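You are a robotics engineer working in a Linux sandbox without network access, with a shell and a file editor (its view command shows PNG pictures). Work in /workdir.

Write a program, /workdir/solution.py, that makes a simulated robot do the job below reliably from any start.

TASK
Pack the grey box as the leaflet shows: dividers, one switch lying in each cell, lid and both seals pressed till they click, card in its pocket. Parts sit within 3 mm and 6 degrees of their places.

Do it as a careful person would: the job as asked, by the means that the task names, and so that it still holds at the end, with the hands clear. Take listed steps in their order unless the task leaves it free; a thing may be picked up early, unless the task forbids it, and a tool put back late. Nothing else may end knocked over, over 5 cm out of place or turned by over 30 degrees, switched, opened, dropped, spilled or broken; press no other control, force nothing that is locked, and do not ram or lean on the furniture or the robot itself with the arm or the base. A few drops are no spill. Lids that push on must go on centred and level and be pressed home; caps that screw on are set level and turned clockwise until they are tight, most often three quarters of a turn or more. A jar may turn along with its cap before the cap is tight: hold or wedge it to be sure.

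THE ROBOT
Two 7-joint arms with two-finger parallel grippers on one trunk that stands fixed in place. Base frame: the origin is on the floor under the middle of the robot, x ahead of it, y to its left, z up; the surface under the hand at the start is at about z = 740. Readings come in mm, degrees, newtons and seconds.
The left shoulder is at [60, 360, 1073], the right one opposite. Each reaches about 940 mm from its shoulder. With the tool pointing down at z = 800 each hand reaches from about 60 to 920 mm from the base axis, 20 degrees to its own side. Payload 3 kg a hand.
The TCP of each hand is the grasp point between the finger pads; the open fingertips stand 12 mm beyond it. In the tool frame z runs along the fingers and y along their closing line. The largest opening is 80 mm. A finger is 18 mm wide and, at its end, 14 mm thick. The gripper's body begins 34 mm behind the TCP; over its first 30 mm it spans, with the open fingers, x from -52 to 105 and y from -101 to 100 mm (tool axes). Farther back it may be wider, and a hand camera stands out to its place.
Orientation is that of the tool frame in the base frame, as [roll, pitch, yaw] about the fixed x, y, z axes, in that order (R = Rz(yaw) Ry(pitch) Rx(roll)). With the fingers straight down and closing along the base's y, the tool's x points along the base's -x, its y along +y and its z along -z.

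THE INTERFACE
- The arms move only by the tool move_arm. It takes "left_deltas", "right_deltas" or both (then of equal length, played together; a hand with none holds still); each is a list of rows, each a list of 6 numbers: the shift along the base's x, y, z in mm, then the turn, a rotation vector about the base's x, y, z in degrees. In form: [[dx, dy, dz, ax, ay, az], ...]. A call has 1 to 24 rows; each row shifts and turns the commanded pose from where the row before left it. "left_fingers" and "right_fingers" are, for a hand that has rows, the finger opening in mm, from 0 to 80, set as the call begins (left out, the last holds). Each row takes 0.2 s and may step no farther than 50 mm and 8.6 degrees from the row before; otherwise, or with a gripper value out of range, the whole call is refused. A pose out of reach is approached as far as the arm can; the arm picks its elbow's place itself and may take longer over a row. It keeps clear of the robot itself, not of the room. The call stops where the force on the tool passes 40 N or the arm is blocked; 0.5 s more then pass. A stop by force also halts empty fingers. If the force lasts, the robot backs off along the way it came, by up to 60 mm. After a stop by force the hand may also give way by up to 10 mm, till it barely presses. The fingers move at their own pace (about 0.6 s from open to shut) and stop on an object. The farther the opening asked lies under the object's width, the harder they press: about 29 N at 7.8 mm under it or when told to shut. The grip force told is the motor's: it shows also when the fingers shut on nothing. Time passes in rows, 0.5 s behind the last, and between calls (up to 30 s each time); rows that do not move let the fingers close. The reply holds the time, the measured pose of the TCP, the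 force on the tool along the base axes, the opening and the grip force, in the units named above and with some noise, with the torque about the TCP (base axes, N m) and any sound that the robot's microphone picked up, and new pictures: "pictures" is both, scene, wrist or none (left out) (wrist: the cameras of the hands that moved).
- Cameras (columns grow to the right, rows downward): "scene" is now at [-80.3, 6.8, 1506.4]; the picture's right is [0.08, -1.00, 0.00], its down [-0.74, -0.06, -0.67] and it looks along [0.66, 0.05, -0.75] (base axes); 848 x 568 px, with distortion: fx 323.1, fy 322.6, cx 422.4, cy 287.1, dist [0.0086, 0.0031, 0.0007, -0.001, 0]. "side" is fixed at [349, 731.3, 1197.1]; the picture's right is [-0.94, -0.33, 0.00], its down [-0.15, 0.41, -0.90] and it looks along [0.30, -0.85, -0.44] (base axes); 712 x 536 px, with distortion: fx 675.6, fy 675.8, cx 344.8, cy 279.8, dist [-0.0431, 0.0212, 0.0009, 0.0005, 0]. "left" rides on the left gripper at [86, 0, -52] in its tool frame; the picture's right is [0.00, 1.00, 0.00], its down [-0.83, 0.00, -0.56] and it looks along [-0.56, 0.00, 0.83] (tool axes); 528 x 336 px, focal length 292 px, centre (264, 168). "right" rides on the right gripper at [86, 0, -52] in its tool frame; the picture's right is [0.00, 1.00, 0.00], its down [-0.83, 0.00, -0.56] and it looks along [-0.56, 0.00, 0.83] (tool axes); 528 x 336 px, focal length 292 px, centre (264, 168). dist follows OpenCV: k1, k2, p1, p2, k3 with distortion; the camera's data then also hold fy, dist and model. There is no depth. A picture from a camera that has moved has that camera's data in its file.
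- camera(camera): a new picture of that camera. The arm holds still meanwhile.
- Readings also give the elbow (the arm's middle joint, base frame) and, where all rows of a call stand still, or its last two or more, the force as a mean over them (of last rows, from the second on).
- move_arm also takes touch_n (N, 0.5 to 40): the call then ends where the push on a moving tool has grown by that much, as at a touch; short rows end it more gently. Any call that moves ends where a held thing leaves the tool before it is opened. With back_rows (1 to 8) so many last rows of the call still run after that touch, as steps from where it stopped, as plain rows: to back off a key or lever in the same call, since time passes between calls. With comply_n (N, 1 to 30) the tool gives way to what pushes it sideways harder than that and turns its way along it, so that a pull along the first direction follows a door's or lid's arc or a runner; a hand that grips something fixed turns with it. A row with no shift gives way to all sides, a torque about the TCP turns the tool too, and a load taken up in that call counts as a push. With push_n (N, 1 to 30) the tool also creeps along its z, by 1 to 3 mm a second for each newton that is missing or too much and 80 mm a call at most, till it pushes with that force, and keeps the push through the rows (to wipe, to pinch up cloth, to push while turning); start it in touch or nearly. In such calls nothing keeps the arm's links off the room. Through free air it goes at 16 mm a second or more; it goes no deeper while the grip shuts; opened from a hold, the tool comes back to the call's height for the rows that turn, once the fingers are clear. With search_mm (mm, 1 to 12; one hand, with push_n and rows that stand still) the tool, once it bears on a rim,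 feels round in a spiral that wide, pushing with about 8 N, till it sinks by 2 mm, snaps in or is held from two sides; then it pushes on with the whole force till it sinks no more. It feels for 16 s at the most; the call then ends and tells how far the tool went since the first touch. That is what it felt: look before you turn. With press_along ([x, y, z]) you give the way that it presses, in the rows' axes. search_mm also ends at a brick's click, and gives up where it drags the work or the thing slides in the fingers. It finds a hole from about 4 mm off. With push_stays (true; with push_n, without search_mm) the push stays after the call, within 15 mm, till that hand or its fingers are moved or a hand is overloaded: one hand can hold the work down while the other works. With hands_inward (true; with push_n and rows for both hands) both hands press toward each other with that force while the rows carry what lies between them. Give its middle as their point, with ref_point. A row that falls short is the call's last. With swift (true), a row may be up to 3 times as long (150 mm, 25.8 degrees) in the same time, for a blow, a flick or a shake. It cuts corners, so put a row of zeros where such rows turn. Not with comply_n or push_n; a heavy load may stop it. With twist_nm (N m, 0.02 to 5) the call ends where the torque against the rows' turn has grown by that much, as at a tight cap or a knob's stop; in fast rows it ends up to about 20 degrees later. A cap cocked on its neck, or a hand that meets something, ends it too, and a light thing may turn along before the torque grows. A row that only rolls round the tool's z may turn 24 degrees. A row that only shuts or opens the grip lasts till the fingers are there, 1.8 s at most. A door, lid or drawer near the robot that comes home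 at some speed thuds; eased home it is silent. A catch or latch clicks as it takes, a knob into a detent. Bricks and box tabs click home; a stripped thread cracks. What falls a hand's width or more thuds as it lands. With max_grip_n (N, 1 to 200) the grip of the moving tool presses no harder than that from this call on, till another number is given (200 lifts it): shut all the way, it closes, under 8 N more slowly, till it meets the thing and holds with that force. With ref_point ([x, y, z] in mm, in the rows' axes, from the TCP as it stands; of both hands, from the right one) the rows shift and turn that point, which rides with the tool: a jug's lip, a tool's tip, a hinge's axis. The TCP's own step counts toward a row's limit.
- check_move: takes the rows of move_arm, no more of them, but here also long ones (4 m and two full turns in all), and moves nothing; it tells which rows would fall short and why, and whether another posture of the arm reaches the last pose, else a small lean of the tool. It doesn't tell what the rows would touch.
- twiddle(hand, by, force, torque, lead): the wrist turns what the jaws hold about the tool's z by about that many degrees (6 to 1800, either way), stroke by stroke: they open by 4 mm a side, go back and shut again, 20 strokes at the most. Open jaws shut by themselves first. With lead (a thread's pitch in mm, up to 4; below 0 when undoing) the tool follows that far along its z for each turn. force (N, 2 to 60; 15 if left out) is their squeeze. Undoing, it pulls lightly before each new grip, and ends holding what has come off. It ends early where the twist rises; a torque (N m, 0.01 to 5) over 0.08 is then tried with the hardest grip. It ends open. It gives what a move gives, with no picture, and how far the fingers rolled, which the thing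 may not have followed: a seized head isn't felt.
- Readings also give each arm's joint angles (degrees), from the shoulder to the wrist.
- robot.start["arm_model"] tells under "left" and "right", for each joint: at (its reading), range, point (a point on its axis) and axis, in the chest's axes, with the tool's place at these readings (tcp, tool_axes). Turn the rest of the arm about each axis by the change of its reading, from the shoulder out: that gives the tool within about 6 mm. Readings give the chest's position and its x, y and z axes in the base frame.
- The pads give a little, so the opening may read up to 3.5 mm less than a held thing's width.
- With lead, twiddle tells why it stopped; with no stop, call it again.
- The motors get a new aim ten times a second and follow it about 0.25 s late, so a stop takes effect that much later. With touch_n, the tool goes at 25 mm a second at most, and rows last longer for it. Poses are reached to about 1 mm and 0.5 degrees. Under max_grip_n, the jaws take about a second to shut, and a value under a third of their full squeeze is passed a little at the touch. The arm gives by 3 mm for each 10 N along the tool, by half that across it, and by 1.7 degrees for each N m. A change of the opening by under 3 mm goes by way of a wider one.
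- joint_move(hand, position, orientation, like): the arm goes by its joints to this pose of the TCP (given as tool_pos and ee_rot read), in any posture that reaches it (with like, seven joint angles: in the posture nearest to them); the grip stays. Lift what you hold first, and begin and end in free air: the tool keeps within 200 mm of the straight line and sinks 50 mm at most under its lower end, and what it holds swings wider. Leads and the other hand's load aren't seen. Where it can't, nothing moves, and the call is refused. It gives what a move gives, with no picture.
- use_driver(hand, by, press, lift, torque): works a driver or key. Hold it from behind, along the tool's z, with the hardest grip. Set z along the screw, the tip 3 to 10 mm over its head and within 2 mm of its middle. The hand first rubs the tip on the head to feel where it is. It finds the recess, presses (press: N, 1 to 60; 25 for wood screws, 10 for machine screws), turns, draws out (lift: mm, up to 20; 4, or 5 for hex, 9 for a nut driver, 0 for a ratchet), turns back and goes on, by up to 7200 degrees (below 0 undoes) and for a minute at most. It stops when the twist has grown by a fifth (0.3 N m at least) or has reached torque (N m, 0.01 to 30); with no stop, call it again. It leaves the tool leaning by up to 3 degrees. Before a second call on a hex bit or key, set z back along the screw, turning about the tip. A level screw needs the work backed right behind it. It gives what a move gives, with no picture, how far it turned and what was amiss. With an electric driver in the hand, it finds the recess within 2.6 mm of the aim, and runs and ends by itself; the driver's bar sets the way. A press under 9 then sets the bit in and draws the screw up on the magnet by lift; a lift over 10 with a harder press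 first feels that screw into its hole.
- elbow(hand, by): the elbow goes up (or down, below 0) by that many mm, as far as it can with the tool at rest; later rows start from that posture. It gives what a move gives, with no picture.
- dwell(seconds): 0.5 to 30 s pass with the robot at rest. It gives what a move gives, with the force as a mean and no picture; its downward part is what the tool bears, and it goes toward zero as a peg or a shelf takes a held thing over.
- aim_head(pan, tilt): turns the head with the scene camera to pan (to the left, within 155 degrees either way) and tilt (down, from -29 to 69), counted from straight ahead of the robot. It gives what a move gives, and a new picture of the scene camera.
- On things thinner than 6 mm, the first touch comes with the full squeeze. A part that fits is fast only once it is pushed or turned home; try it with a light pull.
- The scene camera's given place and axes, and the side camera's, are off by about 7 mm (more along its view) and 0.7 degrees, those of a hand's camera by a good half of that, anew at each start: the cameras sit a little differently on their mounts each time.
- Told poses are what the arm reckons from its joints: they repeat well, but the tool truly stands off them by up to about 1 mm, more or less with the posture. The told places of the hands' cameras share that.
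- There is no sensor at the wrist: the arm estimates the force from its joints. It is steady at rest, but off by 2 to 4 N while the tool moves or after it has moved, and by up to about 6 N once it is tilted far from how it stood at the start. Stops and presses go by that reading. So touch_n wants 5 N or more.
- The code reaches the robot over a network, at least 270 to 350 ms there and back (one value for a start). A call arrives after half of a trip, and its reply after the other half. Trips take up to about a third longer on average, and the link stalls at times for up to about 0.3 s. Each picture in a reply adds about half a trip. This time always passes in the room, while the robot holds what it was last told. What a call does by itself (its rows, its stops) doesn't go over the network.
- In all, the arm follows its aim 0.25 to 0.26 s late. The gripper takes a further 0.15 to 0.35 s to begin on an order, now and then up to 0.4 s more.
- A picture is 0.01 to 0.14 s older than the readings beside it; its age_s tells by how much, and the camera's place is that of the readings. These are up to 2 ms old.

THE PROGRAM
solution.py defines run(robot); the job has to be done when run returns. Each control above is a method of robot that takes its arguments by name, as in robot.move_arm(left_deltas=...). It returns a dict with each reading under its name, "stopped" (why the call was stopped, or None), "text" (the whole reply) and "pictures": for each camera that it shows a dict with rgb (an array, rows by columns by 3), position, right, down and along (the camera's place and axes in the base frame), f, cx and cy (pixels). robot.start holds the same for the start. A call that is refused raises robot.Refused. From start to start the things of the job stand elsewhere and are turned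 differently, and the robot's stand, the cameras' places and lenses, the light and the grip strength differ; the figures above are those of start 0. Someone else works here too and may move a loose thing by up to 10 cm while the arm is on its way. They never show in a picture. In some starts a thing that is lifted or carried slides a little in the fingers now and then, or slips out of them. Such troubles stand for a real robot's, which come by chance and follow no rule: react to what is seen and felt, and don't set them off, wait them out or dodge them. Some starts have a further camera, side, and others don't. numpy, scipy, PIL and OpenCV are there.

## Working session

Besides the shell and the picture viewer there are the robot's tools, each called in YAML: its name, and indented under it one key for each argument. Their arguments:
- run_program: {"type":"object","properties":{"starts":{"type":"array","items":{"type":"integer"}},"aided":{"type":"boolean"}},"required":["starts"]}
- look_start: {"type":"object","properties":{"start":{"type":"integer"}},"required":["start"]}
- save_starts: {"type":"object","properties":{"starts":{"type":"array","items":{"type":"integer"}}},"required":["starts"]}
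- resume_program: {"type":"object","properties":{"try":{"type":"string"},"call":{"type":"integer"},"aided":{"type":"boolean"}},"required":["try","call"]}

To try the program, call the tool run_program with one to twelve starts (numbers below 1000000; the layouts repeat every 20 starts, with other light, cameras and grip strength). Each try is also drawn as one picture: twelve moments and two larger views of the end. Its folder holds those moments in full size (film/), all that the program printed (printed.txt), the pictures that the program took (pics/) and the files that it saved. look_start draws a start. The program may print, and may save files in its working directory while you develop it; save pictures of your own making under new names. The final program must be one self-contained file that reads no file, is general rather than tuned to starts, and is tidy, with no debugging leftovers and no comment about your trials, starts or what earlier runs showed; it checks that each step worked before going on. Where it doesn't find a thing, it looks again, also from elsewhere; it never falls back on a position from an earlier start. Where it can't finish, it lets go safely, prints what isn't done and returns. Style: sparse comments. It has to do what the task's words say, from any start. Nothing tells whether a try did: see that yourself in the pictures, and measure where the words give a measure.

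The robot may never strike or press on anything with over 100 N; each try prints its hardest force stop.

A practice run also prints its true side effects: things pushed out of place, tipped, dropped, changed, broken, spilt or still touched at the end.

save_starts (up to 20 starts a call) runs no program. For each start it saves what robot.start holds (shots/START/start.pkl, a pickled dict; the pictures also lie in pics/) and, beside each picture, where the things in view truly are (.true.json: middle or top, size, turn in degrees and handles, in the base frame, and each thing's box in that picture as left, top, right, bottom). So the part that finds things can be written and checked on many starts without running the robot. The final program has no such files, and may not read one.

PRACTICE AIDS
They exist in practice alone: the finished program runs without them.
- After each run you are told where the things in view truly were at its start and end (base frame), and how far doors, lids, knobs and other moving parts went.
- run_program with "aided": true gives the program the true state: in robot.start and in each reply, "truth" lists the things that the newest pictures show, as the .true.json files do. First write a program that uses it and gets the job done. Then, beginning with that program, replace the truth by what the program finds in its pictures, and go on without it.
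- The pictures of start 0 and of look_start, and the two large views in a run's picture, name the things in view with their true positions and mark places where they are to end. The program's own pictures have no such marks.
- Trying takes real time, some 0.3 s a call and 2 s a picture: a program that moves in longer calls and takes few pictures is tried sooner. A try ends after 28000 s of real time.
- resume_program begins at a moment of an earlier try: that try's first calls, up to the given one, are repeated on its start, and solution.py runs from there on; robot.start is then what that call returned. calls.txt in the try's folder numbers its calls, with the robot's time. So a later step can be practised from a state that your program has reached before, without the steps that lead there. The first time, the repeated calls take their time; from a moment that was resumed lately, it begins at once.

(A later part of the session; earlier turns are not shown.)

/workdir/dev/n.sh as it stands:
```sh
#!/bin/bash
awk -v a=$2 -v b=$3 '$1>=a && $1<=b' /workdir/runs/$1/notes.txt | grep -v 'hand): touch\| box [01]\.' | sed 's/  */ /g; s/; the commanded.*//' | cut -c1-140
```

run_program:
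  starts: [80,81,82,83,84,85,86,87,88,90,91,92]
  aided: true

```text
start 80: the program ran to its end; ended at 732 s after 345 calls; force stops 0; side effects: none; picture: runs/059_start80/film.png
truly, at the start (base frame, mm): grey returnable box middle [678.0, -48.0, 760.0], turned -82.0 degrees; short divider middle [519.0, -148.0, 759.0], turned -90.0 degrees; short divider middle [485.0, -148.0, 759.0], turned -90.0 degrees; long divider middle [553.0, -148.0, 759.0], turned -90.0 degrees; finished switch middle [596.0, 233.0, 751.0], turned 8.0 degrees; finished switch middle [613.0, 116.0, 751.0], turned -4.0 degrees; finished switch middle [688.0, 195.0, 751.0], turned 8.0 degrees; finished switch middle [763.0, 133.0, 751.0], turned -108.0 degrees; finished switch middle [774.0, 236.0, 751.0], turned -161.0 degrees; finished switch middle [690.0, 257.0, 751.0], turned 89.0 degrees; pink kanban card middle [450.0, -148.0, 768.0], turned -90.0 degrees; yellow box lid middle [490.0, 132.0, 753.0], turned -90.0 degrees; red push seal middle [521.0, -42.0, 752.0], turned -18.0 degrees; red push seal middle [762.0, -198.0, 752.0], turned 172.0 degrees; steel pipe clip middle [460.0, 328.0, 753.0], turned -97.0 degrees; small yellow bin middle [538.0, 328.0, 761.0], turned 3.0 degrees
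truly, at the end (base frame, mm): grey returnable box middle [677.0, -47.0, 760.0], turned -81.0 degrees; short divider middle [688.0, -78.0, 760.0], turned -171.0 degrees; short divider middle [678.0, -15.0, 760.0], turned -171.0 degrees; long divider middle [682.0, -47.0, 760.0], turned -81.0 degrees; finished switch middle [700.0, 22.0, 755.0], turned -80.0 degrees; finished switch middle [721.0, -106.0, 755.0], turned -79.0 degrees; finished switch middle [711.0, -42.0, 755.0], turned -79.0 degrees; finished switch middle [655.0, -51.0, 755.0], turned -80.0 degrees; finished switch middle [645.0, 13.0, 755.0], turned -80.0 degrees; finished switch middle [665.0, -114.0, 755.0], turned -80.0 degrees; pink kanban card middle [619.0, -57.0, 769.0], turned -81.0 degrees; yellow box lid middle [682.0, -46.0, 786.0], turned -81.0 degrees; red push seal middle [665.0, 62.0, 778.0], turned -39.0 degrees; red push seal middle [700.0, -155.0, 778.0], turned 62.0 degrees; green sign middle [456.0, 560.0, 766.0], turned -90.0 degrees; short blue post middle [532.0, 648.0, 775.0], turned -90.0 degrees
truly, parts that move: first cover tip slides from 0 (shut) to 4 (open) mm: 0 at the start, 0 to 0 on the way, 0 at the end
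61 a divider may have swung in the fingers, where th
cpu 50 s, calls 346

start 81: the program ran to its end; ended at 676 s after 321 calls; force stops 0; side effects: none; picture: runs/059_start81/film.png
truly, at the start (base frame, mm): grey returnable box middle [640.0, -78.0, 760.0], turned -87.0 degrees; short divider middle [469.0, -148.0, 759.0], turned -90.0 degrees; short divider middle [435.0, -148.0, 759.0], turned -90.0 degrees; long divider middle [503.0, -148.0, 759.0], turned -90.0 degrees; finished switch middle [573.0, 214.0, 751.0], turned -14.0 degrees; finished switch middle [569.0, 117.0, 751.0], turned -1.0 degrees; finished switch middle [784.0, 256.0, 751.0], turned -28.0 degrees; finished switch middle [653.0, 141.0, 751.0], turned -9.0 degrees; finished switch middle [679.0, 241.0, 751.0], turned 110.0 degrees; finished switch middle [739.0, 159.0, 751.0], turned -117.0 degrees; pink kanban card middle [400.0, -148.0, 768.0], turned -90.0 degrees; yellow box lid middle [444.0, 130.0, 753.0], turned -84.0 degrees; red push seal middle [619.0, -270.0, 752.0], turned -5.0 degrees; red push seal middle [529.0, -92.0, 752.0], turned -40.0 degrees; white glide track middle [638.0, 323.0, 759.0], turned -90.0 degrees; small yellow bin middle [488.0, 328.0, 761.0], turned 3.0 degrees
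truly, at the end (base frame, mm): grey returnable box middle [640.0, -77.0, 760.0], turned -86.0 degrees; short divider middle [644.0, -44.0, 760.0], turned -176.0 degrees; short divider middle [649.0, -108.0, 760.0], turned -176.0 degrees; long divider middle [646.0, -77.0, 760.0], turned -86.0 degrees; finished switch middle [674.0, -74.0, 755.0], turned -85.0 degrees; finished switch middle [680.0, -139.0, 755.0], turned -85.0 degrees; finished switch middle [617.0, -78.0, 755.0], turned -86.0 degrees; finished switch middle [670.0, -10.0, 755.0], turned -84.0 degrees; finished switch middle [622.0, -142.0, 755.0], turned -86.0 degrees; finished switch middle [613.0, -14.0, 755.0], turned -85.0 degrees; pink kanban card middle [582.0, -81.0, 769.0], turned -86.0 degrees; yellow box lid middle [646.0, -76.0, 786.0], turned -86.0 degrees; red push seal middle [654.0, -186.0, 778.0], turned 149.0 degrees; red push seal middle [638.0, 33.0, 778.0], turned -66.0 degrees; short blue post middle [482.0, 472.0, 775.0], turned -90.0 degrees; short blue post middle [482.0, 648.0, 775.0], turned -90.0 degrees
truly, parts that move: first cover tip slides from 0 (shut) to 4 (open) mm: 0 at the start, 0 to 0 on the way, 0 at the end; second cover tip slides from 0 (shut) to 4 (open) mm: 0 at the start, 0 to 0 on the way, 0 at the end
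102 the fingers missed a switch
cpu 64 s, calls 322

start 82: the program ran to its end; ended at 727 s after 329 calls; force stops 0; side effects: none; picture: runs/059_start82/film.png
truly, at the start (base frame, mm): grey returnable box middle [568.0, -97.0, 760.0], turned -90.0 degrees; short divider middle [419.0, -198.0, 759.0], turned -90.0 degrees; short divider middle [385.0, -198.0, 759.0], turned -90.0 degrees; long divider middle [453.0, -198.0, 759.0], turned -90.0 degrees; finished switch middle [503.0, 138.0, 751.0], turned -170.0 degrees; finished switch middle [683.0, -104.0, 751.0], turned -100.0 degrees; finished switch middle [590.0, 189.0, 751.0], turned 12.0 degrees; finished switch middle [588.0, 114.0, 751.0], turned -18.0 degrees; finished switch middle [688.0, 152.0, 751.0], turned -39.0 degrees; finished switch middle [683.0, 27.0, 751.0], turned -4.0 degrees; pink kanban card middle [350.0, -198.0, 768.0], turned -90.0 degrees; yellow box lid middle [386.0, 32.0, 753.0], turned -88.0 degrees; red push seal middle [695.0, -50.0, 752.0], turned -55.0 degrees; red push seal middle [681.0, -343.0, 752.0], turned -98.0 degrees; white glide track middle [588.0, 273.0, 759.0], turned -90.0 degrees; small yellow bin middle [438.0, 278.0, 761.0], turned 3.0 degrees
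truly, at the end (base frame, mm): grey returnable box middle [567.0, -96.0, 760.0], turned -89.0 degrees; short divider middle [574.0, -128.0, 760.0], turned -179.0 degrees; short divider middle [573.0, -64.0, 760.0], turned 1.0 degrees; long divider middle [573.0, -96.0, 760.0], turned -89.0 degrees; finished switch middle [601.0, -31.0, 755.0], turned -89.0 degrees; finished switch middle [602.0, -160.0, 755.0], turned -88.0 degrees; finished switch middle [602.0, -96.0, 755.0], turned -89.0 degrees; finished switch middle [544.0, -97.0, 755.0], turned -90.0 degrees; finished switch middle [544.0, -32.0, 755.0], turned -90.0 degrees; finished switch middle [545.0, -162.0, 755.0], turned -90.0 degrees; pink kanban card middle [509.0, -96.0, 769.0], turned -89.0 degrees; yellow box lid middle [573.0, -96.0, 786.0], turned -89.0 degrees; red push seal middle [575.0, -206.0, 778.0], turned -22.0 degrees; red push seal middle [572.0, 14.0, 778.0], turned -68.0 degrees; short blue post middle [432.0, 598.0, 775.0], turned -90.0 degrees; first cover tip middle [590.0, -578.0, 758.0], slid to 0.0 (shut 0.0, open 4.0)
truly, parts that move: first cover tip slides from 0 (shut) to 4 (open) mm: 0 at the start, 0 to 0 on the way, 0 at the end; second cover tip slides from 0 (shut) to 4 (open) mm: 0 at the start, 0 to 0 on the way, 0 at the end; sixth cover tip slides from 0 (shut) to 4 (open) mm: 0 at the start, 0 to 0 on the way, 0 at the end

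cpu 54 s, calls 330

start 83: the program ran to its end; ended at 870 s after 361 calls; force stops 0; side effects: none; picture: runs/059_start83/film.png
truly, at the start (base frame, mm): grey returnable box middle [600.0, -94.0, 760.0], turned -88.0 degrees; short divider middle [469.0, -198.0, 759.0], turned -90.0 degrees; short divider middle [435.0, -198.0, 759.0], turned -90.0 degrees; long divider middle [503.0, -198.0, 759.0], turned -90.0 degrees; finished switch middle [562.0, 192.0, 751.0], turned -172.0 degrees; finished switch middle [731.0, -98.0, 751.0], turned 129.0 degrees; finished switch middle [640.0, 192.0, 751.0], turned 48.0 degrees; finished switch middle [628.0, 100.0, 751.0], turned -41.0 degrees; finished switch middle [713.0, 200.0, 751.0], turned 2.0 degrees; finished switch middle [720.0, 68.0, 751.0], turned -11.0 degrees; pink kanban card middle [400.0, -198.0, 768.0], turned -90.0 degrees; yellow box lid middle [445.0, 96.0, 753.0], turned -88.0 degrees; red push seal middle [742.0, -220.0, 752.0], turned -177.0 degrees; red push seal middle [666.0, -322.0, 752.0], turned -85.0 degrees; white glide track middle [638.0, 273.0, 759.0], turned -90.0 degrees; small yellow bin middle [488.0, 278.0, 761.0], turned 3.0 degrees
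truly, at the end (base frame, mm): grey returnable box middle [599.0, -94.0, 760.0], turned -89.0 degrees; short divider middle [604.0, -62.0, 760.0], turned -178.0 degrees; short divider middle [606.0, -126.0, 760.0], turned -178.0 degrees; long divider middle [604.0, -94.0, 760.0], turned -88.0 degrees; finished switch middle [633.0, -30.0, 755.0], turned -88.0 degrees; finished switch middle [635.0, -157.0, 755.0], turned -87.0 degrees; finished switch middle [574.0, -31.0, 755.0], turned -88.0 degrees; finished switch middle [633.0, -93.0, 755.0], turned -88.0 degrees; finished switch middle [576.0, -95.0, 755.0], turned -88.0 degrees; finished switch middle [578.0, -159.0, 755.0], turned -90.0 degrees; pink kanban card middle [540.0, -95.0, 769.0], turned -89.0 degrees; yellow box lid middle [605.0, -94.0, 786.0], turned -89.0 degrees; red push seal middle [607.0, -204.0, 778.0], turned -27.0 degrees; red push seal middle [602.0, 16.0, 778.0], turned 66.0 degrees; short blue post middle [482.0, 598.0, 775.0], turned -90.0 degrees; steel pipe clip middle [478.0, 482.0, 753.0], turned -82.0 degrees
truly, parts that move: first cover tip slides from 0 (shut) to 4 (open) mm: 0 at the start, 0 to 0 on the way, 0 at the end; second cover tip slides from 0 (shut) to 4 (open) mm: 0 at the start, 0 to 0 on the way, 0 at the end
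247 a part slipped out of the fingers; 266 a part slipped out of the fingers
cpu 102 s, calls 362

start 84: the program ran to its end; ended at 656 s after 319 calls; force stops 0; side effects: none; picture: runs/059_start84/film.png
truly, at the start (base frame, mm): grey returnable box middle [509.0, -107.0, 760.0], turned -89.0 degrees; short divider middle [369.0, -198.0, 759.0], turned -90.0 degrees; short divider middle [335.0, -198.0, 759.0], turned -90.0 degrees; long divider middle [403.0, -198.0, 759.0], turned -90.0 degrees; finished switch middle [645.0, 93.0, 751.0], turned -169.0 degrees; finished switch middle [488.0, 83.0, 751.0], turned -22.0 degrees; finished switch middle [529.0, 173.0, 751.0], turned 87.0 degrees; finished switch middle [572.0, 74.0, 751.0], turned 3.0 degrees; finished switch middle [720.0, 196.0, 751.0], turned 83.0 degrees; finished switch middle [645.0, -47.0, 751.0], turned 105.0 degrees; pink kanban card middle [300.0, -198.0, 768.0], turned -90.0 degrees; yellow box lid middle [341.0, 54.0, 753.0], turned -90.0 degrees; red push seal middle [400.0, -327.0, 752.0], turned 22.0 degrees; red push seal middle [525.0, -339.0, 752.0], turned 35.0 degrees; white glide track middle [538.0, 273.0, 759.0], turned -90.0 degrees; small yellow bin middle [388.0, 278.0, 761.0], turned 3.0 degrees
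truly, at the end (base frame, mm): grey returnable box middle [505.0, -106.0, 760.0], turned -90.0 degrees; short divider middle [511.0, -138.0, 760.0], turned 0.0 degrees; short divider middle [511.0, -74.0, 760.0], turned 0.0 degrees; long divider middle [510.0, -106.0, 760.0], turned -90.0 degrees; finished switch middle [482.0, -42.0, 755.0], turned -89.0 degrees; finished switch middle [540.0, -105.0, 755.0], turned -88.0 degrees; finished switch middle [484.0, -170.0, 755.0], turned -88.0 degrees; finished switch middle [538.0, -42.0, 755.0], turned -89.0 degrees; finished switch middle [483.0, -106.0, 755.0], turned -89.0 degrees; finished switch middle [540.0, -170.0, 755.0], turned -88.0 degrees; pink kanban card middle [446.0, -106.0, 769.0], turned -90.0 degrees; yellow box lid middle [511.0, -106.0, 786.0], turned -90.0 degrees; red push seal middle [511.0, -216.0, 778.0], turned 172.0 degrees; red push seal middle [510.0, 4.0, 778.0], turned 66.0 degrees; first cover tip middle [540.0, -578.0, 758.0], slid to 0.0 (shut 0.0, open 4.0); second cover tip middle [540.0, -514.0, 758.0], slid to 0.0 (shut 0.0, open 4.0)
truly, parts that move: second cover tip slides from 0 (shut) to 4 (open) mm: 0 at the start, 0 to 0 on the way, 0 at the end; fourth cover tip slides from 0 (shut) to 4 (open) mm: 0 at the start, 0 to 0 on the way, 0 at the end; first cover tip slides from 0 (shut) to 4 (open) mm: 0 at the start, 0 to 0 on the way, 0 at the end
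194 the fingers missed a switch
cpu 56 s, calls 320

start 85: the program ran to its end; ended at 753 s after 349 calls; force stops 0; side effects: none; picture: runs/059_start85/film.png
truly, at the start (base frame, mm): grey returnable box middle [664.0, 45.0, 760.0], turned -87.0 degrees; short divider middle [519.0, -48.0, 759.0], turned -90.0 degrees; short divider middle [485.0, -48.0, 759.0], turned -90.0 degrees; long divider middle [553.0, -48.0, 759.0], turned -90.0 degrees; finished switch middle [622.0, 294.0, 751.0], turned -8.0 degrees; finished switch middle [651.0, 216.0, 751.0], turned 5.0 degrees; finished switch middle [662.0, 356.0, 751.0], turned -177.0 degrees; finished switch middle [803.0, 343.0, 751.0], turned 156.0 degrees; finished switch middle [745.0, 231.0, 751.0], turned 111.0 degrees; finished switch middle [804.0, -74.0, 751.0], turned 36.0 degrees; pink kanban card middle [450.0, -48.0, 768.0], turned -90.0 degrees; yellow box lid middle [495.0, 209.0, 753.0], turned -93.0 degrees; red push seal middle [638.0, -169.0, 752.0], turned -135.0 degrees; red push seal middle [747.0, -114.0, 752.0], turned -158.0 degrees; second cover tip middle [690.0, -364.0, 758.0], slid to 0.0 (shut 0.0, open 4.0); black switch cover middle [704.0, -366.0, 748.0], turned -9.0 degrees
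truly, at the end (base frame, mm): grey returnable box middle [663.0, 46.0, 760.0], turned -87.0 degrees; short divider middle [667.0, 78.0, 760.0], turned 3.0 degrees; short divider middle [670.0, 14.0, 760.0], turned -177.0 degrees; long divider middle [668.0, 46.0, 760.0], turned -87.0 degrees; finished switch middle [694.0, 111.0, 755.0], turned -87.0 degrees; finished switch middle [697.0, 47.0, 755.0], turned -86.0 degrees; finished switch middle [700.0, -17.0, 755.0], turned -87.0 degrees; finished switch middle [644.0, -20.0, 755.0], turned -89.0 degrees; finished switch middle [641.0, 45.0, 755.0], turned -88.0 degrees; finished switch middle [638.0, 109.0, 755.0], turned -88.0 degrees; pink kanban card middle [604.0, 43.0, 769.0], turned -87.0 degrees; yellow box lid middle [669.0, 46.0, 786.0], turned -87.0 degrees; red push seal middle [674.0, -64.0, 778.0], turned 18.0 degrees; red push seal middle [663.0, 156.0, 778.0], turned -157.0 degrees; long cream post middle [532.0, 510.0, 787.0], turned -90.0 degrees; short blue post middle [532.0, 572.0, 775.0], turned -90.0 degrees
truly, parts that move: second cover tip slides from 0 (shut) to 4 (open) mm: 0 at the start, 0 to 0 on the way, 0 at the end; first cover tip slides from 0 (shut) to 4 (open) mm: 0 at the start, 0 to 0 on the way, 0 at the end

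cpu 67 s, calls 350

start 86: the program ran to its end; ended at 648 s after 310 calls; force stops 0; side effects: none; picture: runs/059_start86/film.png
truly, at the start (base frame, mm): grey returnable box middle [609.0, -51.0, 760.0], turned -92.0 degrees; short divider middle [469.0, -148.0, 759.0], turned -90.0 degrees; short divider middle [435.0, -148.0, 759.0], turned -90.0 degrees; long divider middle [503.0, -148.0, 759.0], turned -90.0 degrees; finished switch middle [571.0, 188.0, 751.0], turned 1.0 degrees; finished switch middle [562.0, 118.0, 751.0], turned -7.0 degrees; finished switch middle [658.0, 124.0, 751.0], turned 85.0 degrees; finished switch middle [823.0, 245.0, 751.0], turned -174.0 degrees; finished switch middle [669.0, 243.0, 751.0], turned 101.0 degrees; finished switch middle [725.0, 31.0, 751.0], turned 86.0 degrees; pink kanban card middle [400.0, -148.0, 768.0], turned -90.0 degrees; yellow box lid middle [455.0, 99.0, 753.0], turned -89.0 degrees; red push seal middle [468.0, -53.0, 752.0], turned 36.0 degrees; red push seal middle [589.0, -294.0, 752.0], turned 140.0 degrees; small yellow bin middle [488.0, 328.0, 761.0], turned 3.0 degrees; steel pipe clip middle [410.0, 328.0, 753.0], turned -97.0 degrees
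truly, at the end (base frame, mm): grey returnable box middle [607.0, -50.0, 760.0], turned -93.0 degrees; short divider middle [611.0, -82.0, 760.0], turned 177.0 degrees; short divider middle [615.0, -18.0, 760.0], turned 177.0 degrees; long divider middle [612.0, -50.0, 760.0], turned -93.0 degrees; finished switch middle [641.0, -51.0, 755.0], turned -93.0 degrees; finished switch middle [645.0, 13.0, 755.0], turned -92.0 degrees; finished switch middle [637.0, -115.0, 755.0], turned -93.0 degrees; finished switch middle [587.0, 16.0, 755.0], turned -93.0 degrees; finished switch middle [583.0, -49.0, 755.0], turned -94.0 degrees; finished switch middle [582.0, -113.0, 755.0], turned -91.0 degrees; pink kanban card middle [548.0, -48.0, 769.0], turned -93.0 degrees; yellow box lid middle [613.0, -50.0, 786.0], turned -93.0 degrees; red push seal middle [607.0, -160.0, 778.0], turned 64.0 degrees; red push seal middle [618.0, 59.0, 778.0], turned 166.0 degrees; short blue post middle [482.0, 472.0, 775.0], turned -90.0 degrees; short blue post middle [482.0, 648.0, 775.0], turned -90.0 degrees
truly, parts that move: first cover tip slides from 0 (shut) to 4 (open) mm: 0 at the start, 0 to 0 on the way, 0 at the end; second cover tip slides from 0 (shut) to 4 (open) mm: 0 at the start, 0 to 0 on the way, 0 at the end

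cpu 46 s, calls 311

start 87: the program ran to its end; ended at 717 s after 326 calls; force stops 0; side effects: none; picture: runs/059_start87/film.png
truly, at the start (base frame, mm): grey returnable box middle [564.0, -46.0, 760.0], turned -90.0 degrees; short divider middle [419.0, -148.0, 759.0], turned -90.0 degrees; short divider middle [385.0, -148.0, 759.0], turned -90.0 degrees; long divider middle [453.0, -148.0, 759.0], turned -90.0 degrees; finished switch middle [516.0, 237.0, 751.0], turned 79.0 degrees; finished switch middle [512.0, 147.0, 751.0], turned -7.0 degrees; finished switch middle [597.0, 122.0, 751.0], turned -3.0 degrees; finished switch middle [679.0, 91.0, 751.0], turned -119.0 degrees; finished switch middle [681.0, 215.0, 751.0], turned 92.0 degrees; finished switch middle [650.0, -225.0, 751.0], turned -144.0 degrees; pink kanban card middle [350.0, -148.0, 768.0], turned -90.0 degrees; yellow box lid middle [386.0, 127.0, 753.0], turned -86.0 degrees; red push seal middle [496.0, -242.0, 752.0], turned -112.0 degrees; red push seal middle [499.0, -212.0, 752.0], turned -99.0 degrees; leaflet middle [831.0, -18.0, 873.0], turned -88.0 degrees; second cover tip middle [590.0, -464.0, 758.0], slid to 0.0 (shut 0.0, open 4.0)
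truly, at the end (base frame, mm): grey returnable box middle [562.0, -44.0, 760.0], turned -89.0 degrees; short divider middle [568.0, -76.0, 760.0], turned -179.0 degrees; short divider middle [568.0, -13.0, 760.0], turned 1.0 degrees; long divider middle [568.0, -44.0, 760.0], turned -89.0 degrees; finished switch middle [540.0, -45.0, 755.0], turned -89.0 degrees; finished switch middle [597.0, -108.0, 755.0], turned -89.0 degrees; finished switch middle [596.0, 21.0, 755.0], turned -90.0 degrees; finished switch middle [597.0, -44.0, 755.0], turned -91.0 degrees; finished switch middle [539.0, 20.0, 755.0], turned -88.0 degrees; finished switch middle [540.0, -110.0, 755.0], turned -89.0 degrees; pink kanban card middle [504.0, -45.0, 769.0], turned -89.0 degrees; yellow box lid middle [568.0, -44.0, 786.0], turned -89.0 degrees; red push seal middle [567.0, 66.0, 778.0], turned 12.0 degrees; red push seal middle [569.0, -154.0, 778.0], turned 103.0 degrees; short blue post middle [432.0, 648.0, 775.0], turned -90.0 degrees; short blue post middle [432.0, 472.0, 775.0], turned -90.0 degrees
truly, parts that move: second cover tip slides from 0 (shut) to 4 (open) mm: 0 at the start, 0 to 0 on the way, 0 at the end; first cover tip slides from 0 (shut) to 4 (open) mm: 0 at the start, 0 to 0 on the way, 0 at the end
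264 a seal is not where it was
cpu 72 s, calls 327

start 88: the program ran to its end; ended at 693 s after 318 calls; force stops 0; side effects: none; picture: runs/059_start88/film.png
truly, at the start (base frame, mm): grey returnable box middle [546.0, -53.0, 760.0], turned -90.0 degrees; short divider middle [419.0, -148.0, 759.0], turned -90.0 degrees; short divider middle [385.0, -148.0, 759.0], turned -90.0 degrees; long divider middle [453.0, -148.0, 759.0], turned -90.0 degrees; finished switch middle [514.0, 227.0, 751.0], turned -24.0 degrees; finished switch middle [618.0, 204.0, 751.0], turned 29.0 degrees; finished switch middle [762.0, 220.0, 751.0], turned 160.0 degrees; finished switch middle [593.0, 131.0, 751.0], turned 1.0 degrees; finished switch middle [510.0, 137.0, 751.0], turned 71.0 degrees; finished switch middle [673.0, 96.0, 751.0], turned 134.0 degrees; pink kanban card middle [350.0, -148.0, 768.0], turned -90.0 degrees; yellow box lid middle [391.0, 91.0, 753.0], turned -84.0 degrees; red push seal middle [680.0, -38.0, 752.0], turned -139.0 degrees; red push seal middle [653.0, -254.0, 752.0], turned 122.0 degrees; small yellow bin middle [438.0, 328.0, 761.0], turned 3.0 degrees; white glide track middle [588.0, 323.0, 759.0], turned -90.0 degrees
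truly, at the end (base frame, mm): grey returnable box middle [546.0, -52.0, 760.0], turned -90.0 degrees; short divider middle [551.0, -84.0, 760.0], turned 180.0 degrees; short divider middle [552.0, -20.0, 760.0], turned 0.0 degrees; long divider middle [551.0, -52.0, 760.0], turned -90.0 degrees; finished switch middle [580.0, -117.0, 755.0], turned -87.0 degrees; finished switch middle [581.0, 12.0, 755.0], turned -90.0 degrees; finished switch middle [523.0, 12.0, 755.0], turned -90.0 degrees; finished switch middle [579.0, -53.0, 755.0], turned -90.0 degrees; finished switch middle [523.0, -53.0, 755.0], turned -91.0 degrees; finished switch middle [523.0, -116.0, 755.0], turned -91.0 degrees; pink kanban card middle [487.0, -52.0, 769.0], turned -90.0 degrees; yellow box lid middle [551.0, -52.0, 786.0], turned -90.0 degrees; red push seal middle [552.0, 58.0, 778.0], turned 40.0 degrees; red push seal middle [551.0, -162.0, 778.0], turned 151.0 degrees; short blue post middle [432.0, 648.0, 775.0], turned -90.0 degrees; short blue post middle [432.0, 472.0, 775.0], turned -90.0 degrees
truly, parts that move: first cover tip slides from 0 (shut) to 4 (open) mm: 0 at the start, 0 to 0 on the way, 0 at the end; second cover tip slides from 0 (shut) to 4 (open) mm: 0 at the start, 0 to 0 on the way, 0 at the end

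cpu 47 s, calls 319

start 90: the program ran to its end; ended at 781 s after 348 calls; force stops 0; side effects: none; picture: runs/059_start90/film.png
truly, at the start (base frame, mm): grey returnable box middle [578.0, -8.0, 760.0], turned -93.0 degrees; short divider middle [419.0, -98.0, 759.0], turned -90.0 degrees; short divider middle [385.0, -98.0, 759.0], turned -90.0 degrees; long divider middle [453.0, -98.0, 759.0], turned -90.0 degrees; finished switch middle [521.0, 268.0, 751.0], turned 15.0 degrees; finished switch middle [518.0, 175.0, 751.0], turned 6.0 degrees; finished switch middle [606.0, 267.0, 751.0], turned -4.0 degrees; finished switch middle [598.0, 197.0, 751.0], turned -9.0 degrees; finished switch middle [768.0, 299.0, 751.0], turned -92.0 degrees; finished switch middle [707.0, 78.0, 751.0], turned 93.0 degrees; pink kanban card middle [350.0, -98.0, 768.0], turned -90.0 degrees; yellow box lid middle [392.0, 153.0, 753.0], turned -87.0 degrees; red push seal middle [300.0, -81.0, 752.0], turned 121.0 degrees; red push seal middle [349.0, -221.0, 752.0], turned 104.0 degrees; white glide track middle [588.0, 373.0, 759.0], turned -90.0 degrees; small yellow bin middle [438.0, 378.0, 761.0], turned 3.0 degrees
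truly, at the end (base frame, mm): grey returnable box middle [578.0, -8.0, 760.0], turned -93.0 degrees; short divider middle [586.0, 24.0, 760.0], turned 177.0 degrees; short divider middle [582.0, -40.0, 760.0], turned 177.0 degrees; long divider middle [584.0, -8.0, 760.0], turned -93.0 degrees; finished switch middle [616.0, 55.0, 755.0], turned -93.0 degrees; finished switch middle [613.0, -11.0, 755.0], turned -93.0 degrees; finished switch middle [608.0, -74.0, 755.0], turned -93.0 degrees; finished switch middle [559.0, 58.0, 755.0], turned -93.0 degrees; finished switch middle [556.0, -7.0, 755.0], turned -94.0 degrees; finished switch middle [553.0, -71.0, 755.0], turned -92.0 degrees; pink kanban card middle [520.0, -4.0, 769.0], turned -93.0 degrees; yellow box lid middle [584.0, -9.0, 786.0], turned -93.0 degrees; red push seal middle [590.0, 101.0, 778.0], turned 58.0 degrees; red push seal middle [578.0, -118.0, 778.0], turned -138.0 degrees; short blue post middle [432.0, 522.0, 775.0], turned -90.0 degrees; long cream post middle [432.0, 460.0, 787.0], turned -90.0 degrees
truly, parts that move: first cover tip slides from 0 (shut) to 4 (open) mm: 0 at the start, 0 to 0 on the way, 0 at the end
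190 the fingers missed a switch; 199 the fingers missed a switch
cpu 87 s, calls 349

start 91: the program ran to its end; ended at 613 s after 294 calls; force stops 0; side effects: none; picture: runs/059_start91/film.png
truly, at the start (base frame, mm): grey returnable box middle [556.0, 56.0, 760.0], turned -91.0 degrees; short divider middle [419.0, -48.0, 759.0], turned -90.0 degrees; short divider middle [385.0, -48.0, 759.0], turned -90.0 degrees; long divider middle [453.0, -48.0, 759.0], turned -90.0 degrees; finished switch middle [581.0, 306.0, 751.0], turned -14.0 degrees; finished switch middle [730.0, 339.0, 751.0], turned -84.0 degrees; finished switch middle [693.0, 131.0, 751.0], turned 178.0 degrees; finished switch middle [512.0, 236.0, 751.0], turned -4.0 degrees; finished switch middle [661.0, 306.0, 751.0], turned -10.0 degrees; finished switch middle [683.0, 217.0, 751.0], turned -29.0 degrees; pink kanban card middle [350.0, -48.0, 768.0], turned -90.0 degrees; yellow box lid middle [394.0, 215.0, 753.0], turned -93.0 degrees; red push seal middle [522.0, -201.0, 752.0], turned 168.0 degrees; red push seal middle [518.0, -154.0, 752.0], turned -137.0 degrees; fourth cover tip middle [670.0, -364.0, 758.0], slid to 0.0 (shut 0.0, open 4.0); second cover tip middle [590.0, -364.0, 758.0], slid to 0.0 (shut 0.0, open 4.0)
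truly, at the end (base frame, mm): grey returnable box middle [557.0, 56.0, 760.0], turned -91.0 degrees; short divider middle [563.0, 87.0, 760.0], turned -1.0 degrees; short divider middle [562.0, 24.0, 760.0], turned 179.0 degrees; long divider middle [562.0, 55.0, 760.0], turned -91.0 degrees; finished switch middle [590.0, 55.0, 755.0], turned -90.0 degrees; finished switch middle [533.0, -10.0, 755.0], turned -91.0 degrees; finished switch middle [535.0, 121.0, 755.0], turned -90.0 degrees; finished switch middle [591.0, 119.0, 755.0], turned -91.0 degrees; finished switch middle [589.0, -9.0, 755.0], turned -91.0 degrees; finished switch middle [534.0, 56.0, 755.0], turned -91.0 degrees; pink kanban card middle [498.0, 57.0, 769.0], turned -91.0 degrees; yellow box lid middle [562.0, 56.0, 786.0], turned -91.0 degrees; red push seal middle [561.0, -54.0, 778.0], turned -44.0 degrees; red push seal middle [564.0, 166.0, 778.0], turned -17.0 degrees; long cream post middle [432.0, 510.0, 787.0], turned -90.0 degrees; short blue post middle [432.0, 572.0, 775.0], turned -90.0 degrees
truly, parts that move: fourth cover tip slides from 0 (shut) to 4 (open) mm: 0 at the start, 0 to 0 on the way, 0 at the end; second cover tip slides from 0 (shut) to 4 (open) mm: 0 at the start, 0 to 0 on the way, 0 at the end; first cover tip slides from 0 (shut) to 4 (open) mm: 0 at the start, 0 to 0 on the way, 0 at the end

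cpu 43 s, calls 295

start 92: the program ran to its end; ended at 1149 s after 529 calls; force stops 0; side effects: pk card is still touched; picture: runs/059_start92/film.png
truly, at the start (base frame, mm): grey returnable box middle [552.0, -6.0, 760.0], turned -87.0 degrees; short divider middle [419.0, -98.0, 759.0], turned -90.0 degrees; short divider middle [385.0, -98.0, 759.0], turned -90.0 degrees; long divider middle [453.0, -98.0, 759.0], turned -90.0 degrees; finished switch middle [514.0, 276.0, 751.0], turned -9.0 degrees; finished switch middle [698.0, 68.0, 751.0], turned -71.0 degrees; finished switch middle [602.0, 258.0, 751.0], turned 24.0 degrees; finished switch middle [524.0, 203.0, 751.0], turned -12.0 degrees; finished switch middle [691.0, 156.0, 751.0], turned -114.0 degrees; finished switch middle [669.0, -186.0, 751.0], turned -86.0 degrees; pink kanban card middle [350.0, -98.0, 768.0], turned -90.0 degrees; yellow box lid middle [389.0, 145.0, 753.0], turned -96.0 degrees; red push seal middle [528.0, -203.0, 752.0], turned 6.0 degrees; red push seal middle [444.0, -231.0, 752.0], turned 31.0 degrees; second cover tip middle [590.0, -414.0, 758.0], slid to 0.0 (shut 0.0, open 4.0); black switch cover middle [604.0, -416.0, 748.0], turned -9.0 degrees
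truly, at the end (base frame, mm): grey returnable box middle [552.0, -5.0, 760.0], turned -88.0 degrees; short divider middle [557.0, 28.0, 760.0], turned -178.0 degrees; short divider middle [559.0, -36.0, 760.0], turned -178.0 degrees; long divider middle [557.0, -4.0, 760.0], turned -88.0 degrees; finished switch middle [587.0, -3.0, 755.0], turned -87.0 degrees; finished switch middle [530.0, -5.0, 755.0], turned -88.0 degrees; finished switch middle [588.0, -67.0, 755.0], turned -87.0 degrees; finished switch middle [584.0, 61.0, 755.0], turned -88.0 degrees; finished switch middle [526.0, 59.0, 755.0], turned -88.0 degrees; finished switch middle [532.0, -70.0, 755.0], turned -87.0 degrees; pink kanban card middle [493.0, -4.0, 806.0], turned -87.0 degrees; yellow box lid middle [558.0, -5.0, 786.0], turned -88.0 degrees; red push seal middle [562.0, -115.0, 778.0], turned 127.0 degrees; red push seal middle [554.0, 105.0, 778.0], turned -146.0 degrees; short blue post middle [432.0, 522.0, 775.0], turned -90.0 degrees; long cream post middle [432.0, 460.0, 787.0], turned -90.0 degrees
truly, parts that move: second cover tip slides from 0 (shut) to 4 (open) mm: 0 at the start, 0 to 0 on the way, 0 at the end; first cover tip slides from 0 (shut) to 4 (open) mm: 0 at the start, 0 to 0 on the way, 0 at the end
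121 a part slipped out of the fingers; 358 a card does not go in; 451 a card does not go in
cpu 104 s, calls 530
```

```bash
cd /workdir && dev/n.sh 059_start92 285 370 | head -70
```

```text
285 MOVE pack 1.19 right [-110. 0. 25.2 -0. -0. -90. ]
287 held seal 0.89 38 [-0.19 -0.41 0.09 0.1 -0.78 -0. ] 12.90
291 gap 4.05
295 !! {'heard': 'snap'}
295 press 7 [554.1 102.9 803. ] [-1.5 -2.7 7.9] True
296 press 4 [554.2 102.9 803.1] [-0.4 -1.5 4.1] True
299 box 3.00 0.83 706 [-0.57 0.33 0.31 -0.01 -0.04 -0.16]
299 DONE seal
299 PLAN card pack 1.89 left [350.99 -94.93 -90.61] [ 0. -66. 0.] hold 1.50 0.00 0.00
302 box 3.00 0.88 705 [-0.64 -0.07 -1.49 -0.01 0. -0.72]
303 track card 1.00 162 [ 3. 0.22 -0.65 3.98 -0.05 0.12]
307 grip 0.90 [ 0.5 -0.4 -0.5]
309 MOVE pack 0.99 left [ 0. -66. 4. 0. 0. 0.]
310 held card 0.94 129 [2.29 0.19 0.09 0.05 0. 0.04] 0.60
314 feel True [0.61 0.64 6.81 0.04 0.05 0.02] [ 1.5 -0.3 -0.3]
314 gap 25.84
316 box 3.00 0.87 698 [ 0.04 0.13 0.18 -0.02 0. 0.14]
317 held card 0.94 129 [-0.09 0.01 0.08 0. -0. -0.01] 0.60
323 feel True [-0.2 0.15 6.6 0.13 0.06 0.36] [2.5 1.5 0.2]
323 gap 6.60
324 press 7 [496. -13.3 801.8] [1.5 4.9 6.6] False
326 box 3.00 0.88 696 [-0.46 -0.04 0.38 -0.01 -0.01 0.72]
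327 held card 0.94 129 [ 0.01 0.03 0.08 0. -0. -0.03] 0.60
333 feel True [ 0.18 0.66 14.83 0.23 0.07 0.45] [ 0.6 -0.1 -0.4]
333 gap 14.83
335 box 3.00 0.88 698 [ 0.05 0.36 0.4 -0.02 0.01 -0.01]
336 held card 0.94 129 [ 0.04 0.02 0.08 0.01 -0. -0.03] 0.60
339 feel True [-0.48 -0.13 1.32 0.13 0.18 -0.05] [ 1.8 -0.2 -0.2]
339 gap 28.35
341 box 3.00 0.88 698 [-0.14 0.73 0.34 -0.01 0. -0.1 ]
342 held card 0.93 129 [ 0.04 0.04 0.08 0.05 -0. -0.02] 0.60
348 feel True [ 0.6 0.33 6.05 -0.05 -0.17 0.14] [2.5 0.7 1.1]
348 gap 6.05
349 press 7 [495.3 -14.7 801.5] [2.1 3.9 7.4] False
351 box 3.00 0.87 682 [-0.2 0.66 0.33 -0.02 0. 0.83]
352 held card 0.94 129 [ 0.07 -0. 0.08 -0.05 -0. -0.03] 0.60
356 feel True [0.13 1.2 7.1 0.22 0.29 0.17] [1.1 0.7 1.3]
356 gap 26.14
358 box 3.00 0.88 696 [-0.68 0.9 -0.53 -0.01 0.02 -0.15]
358 TROUBLE a card does not go in
359 MOVE set down 46.53 left [ 400.02 55.08 740.03 0.06 0.27 -179.92]
360 held card 0.89 129 [-0.11 0.09 0.08 -0.01 0. 0.01] 0.60
363 feel True [ 0.6 -0.4 6.34 -0.01 -0.1 -0.01] [ 1. 0. -1.]
364 press 12 [398.5 53.4 797.8] [ 1. 0.8 12.3] False
370 locate [(1.17, 0.93, 636), (1.17, 0.93, 636), (1.13, 0.93, 636), (1.13, 0.93, 636)]
370 located card 1.17 0.93 [ -21.78 -158.72 0.62 -70.16 -65.81 67.1 ]
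370 PLAN card hand over 83.63 left [398.82 52.43 -0.23] [510. 18.14 -0. ] hold 72 90.00 1.00
```

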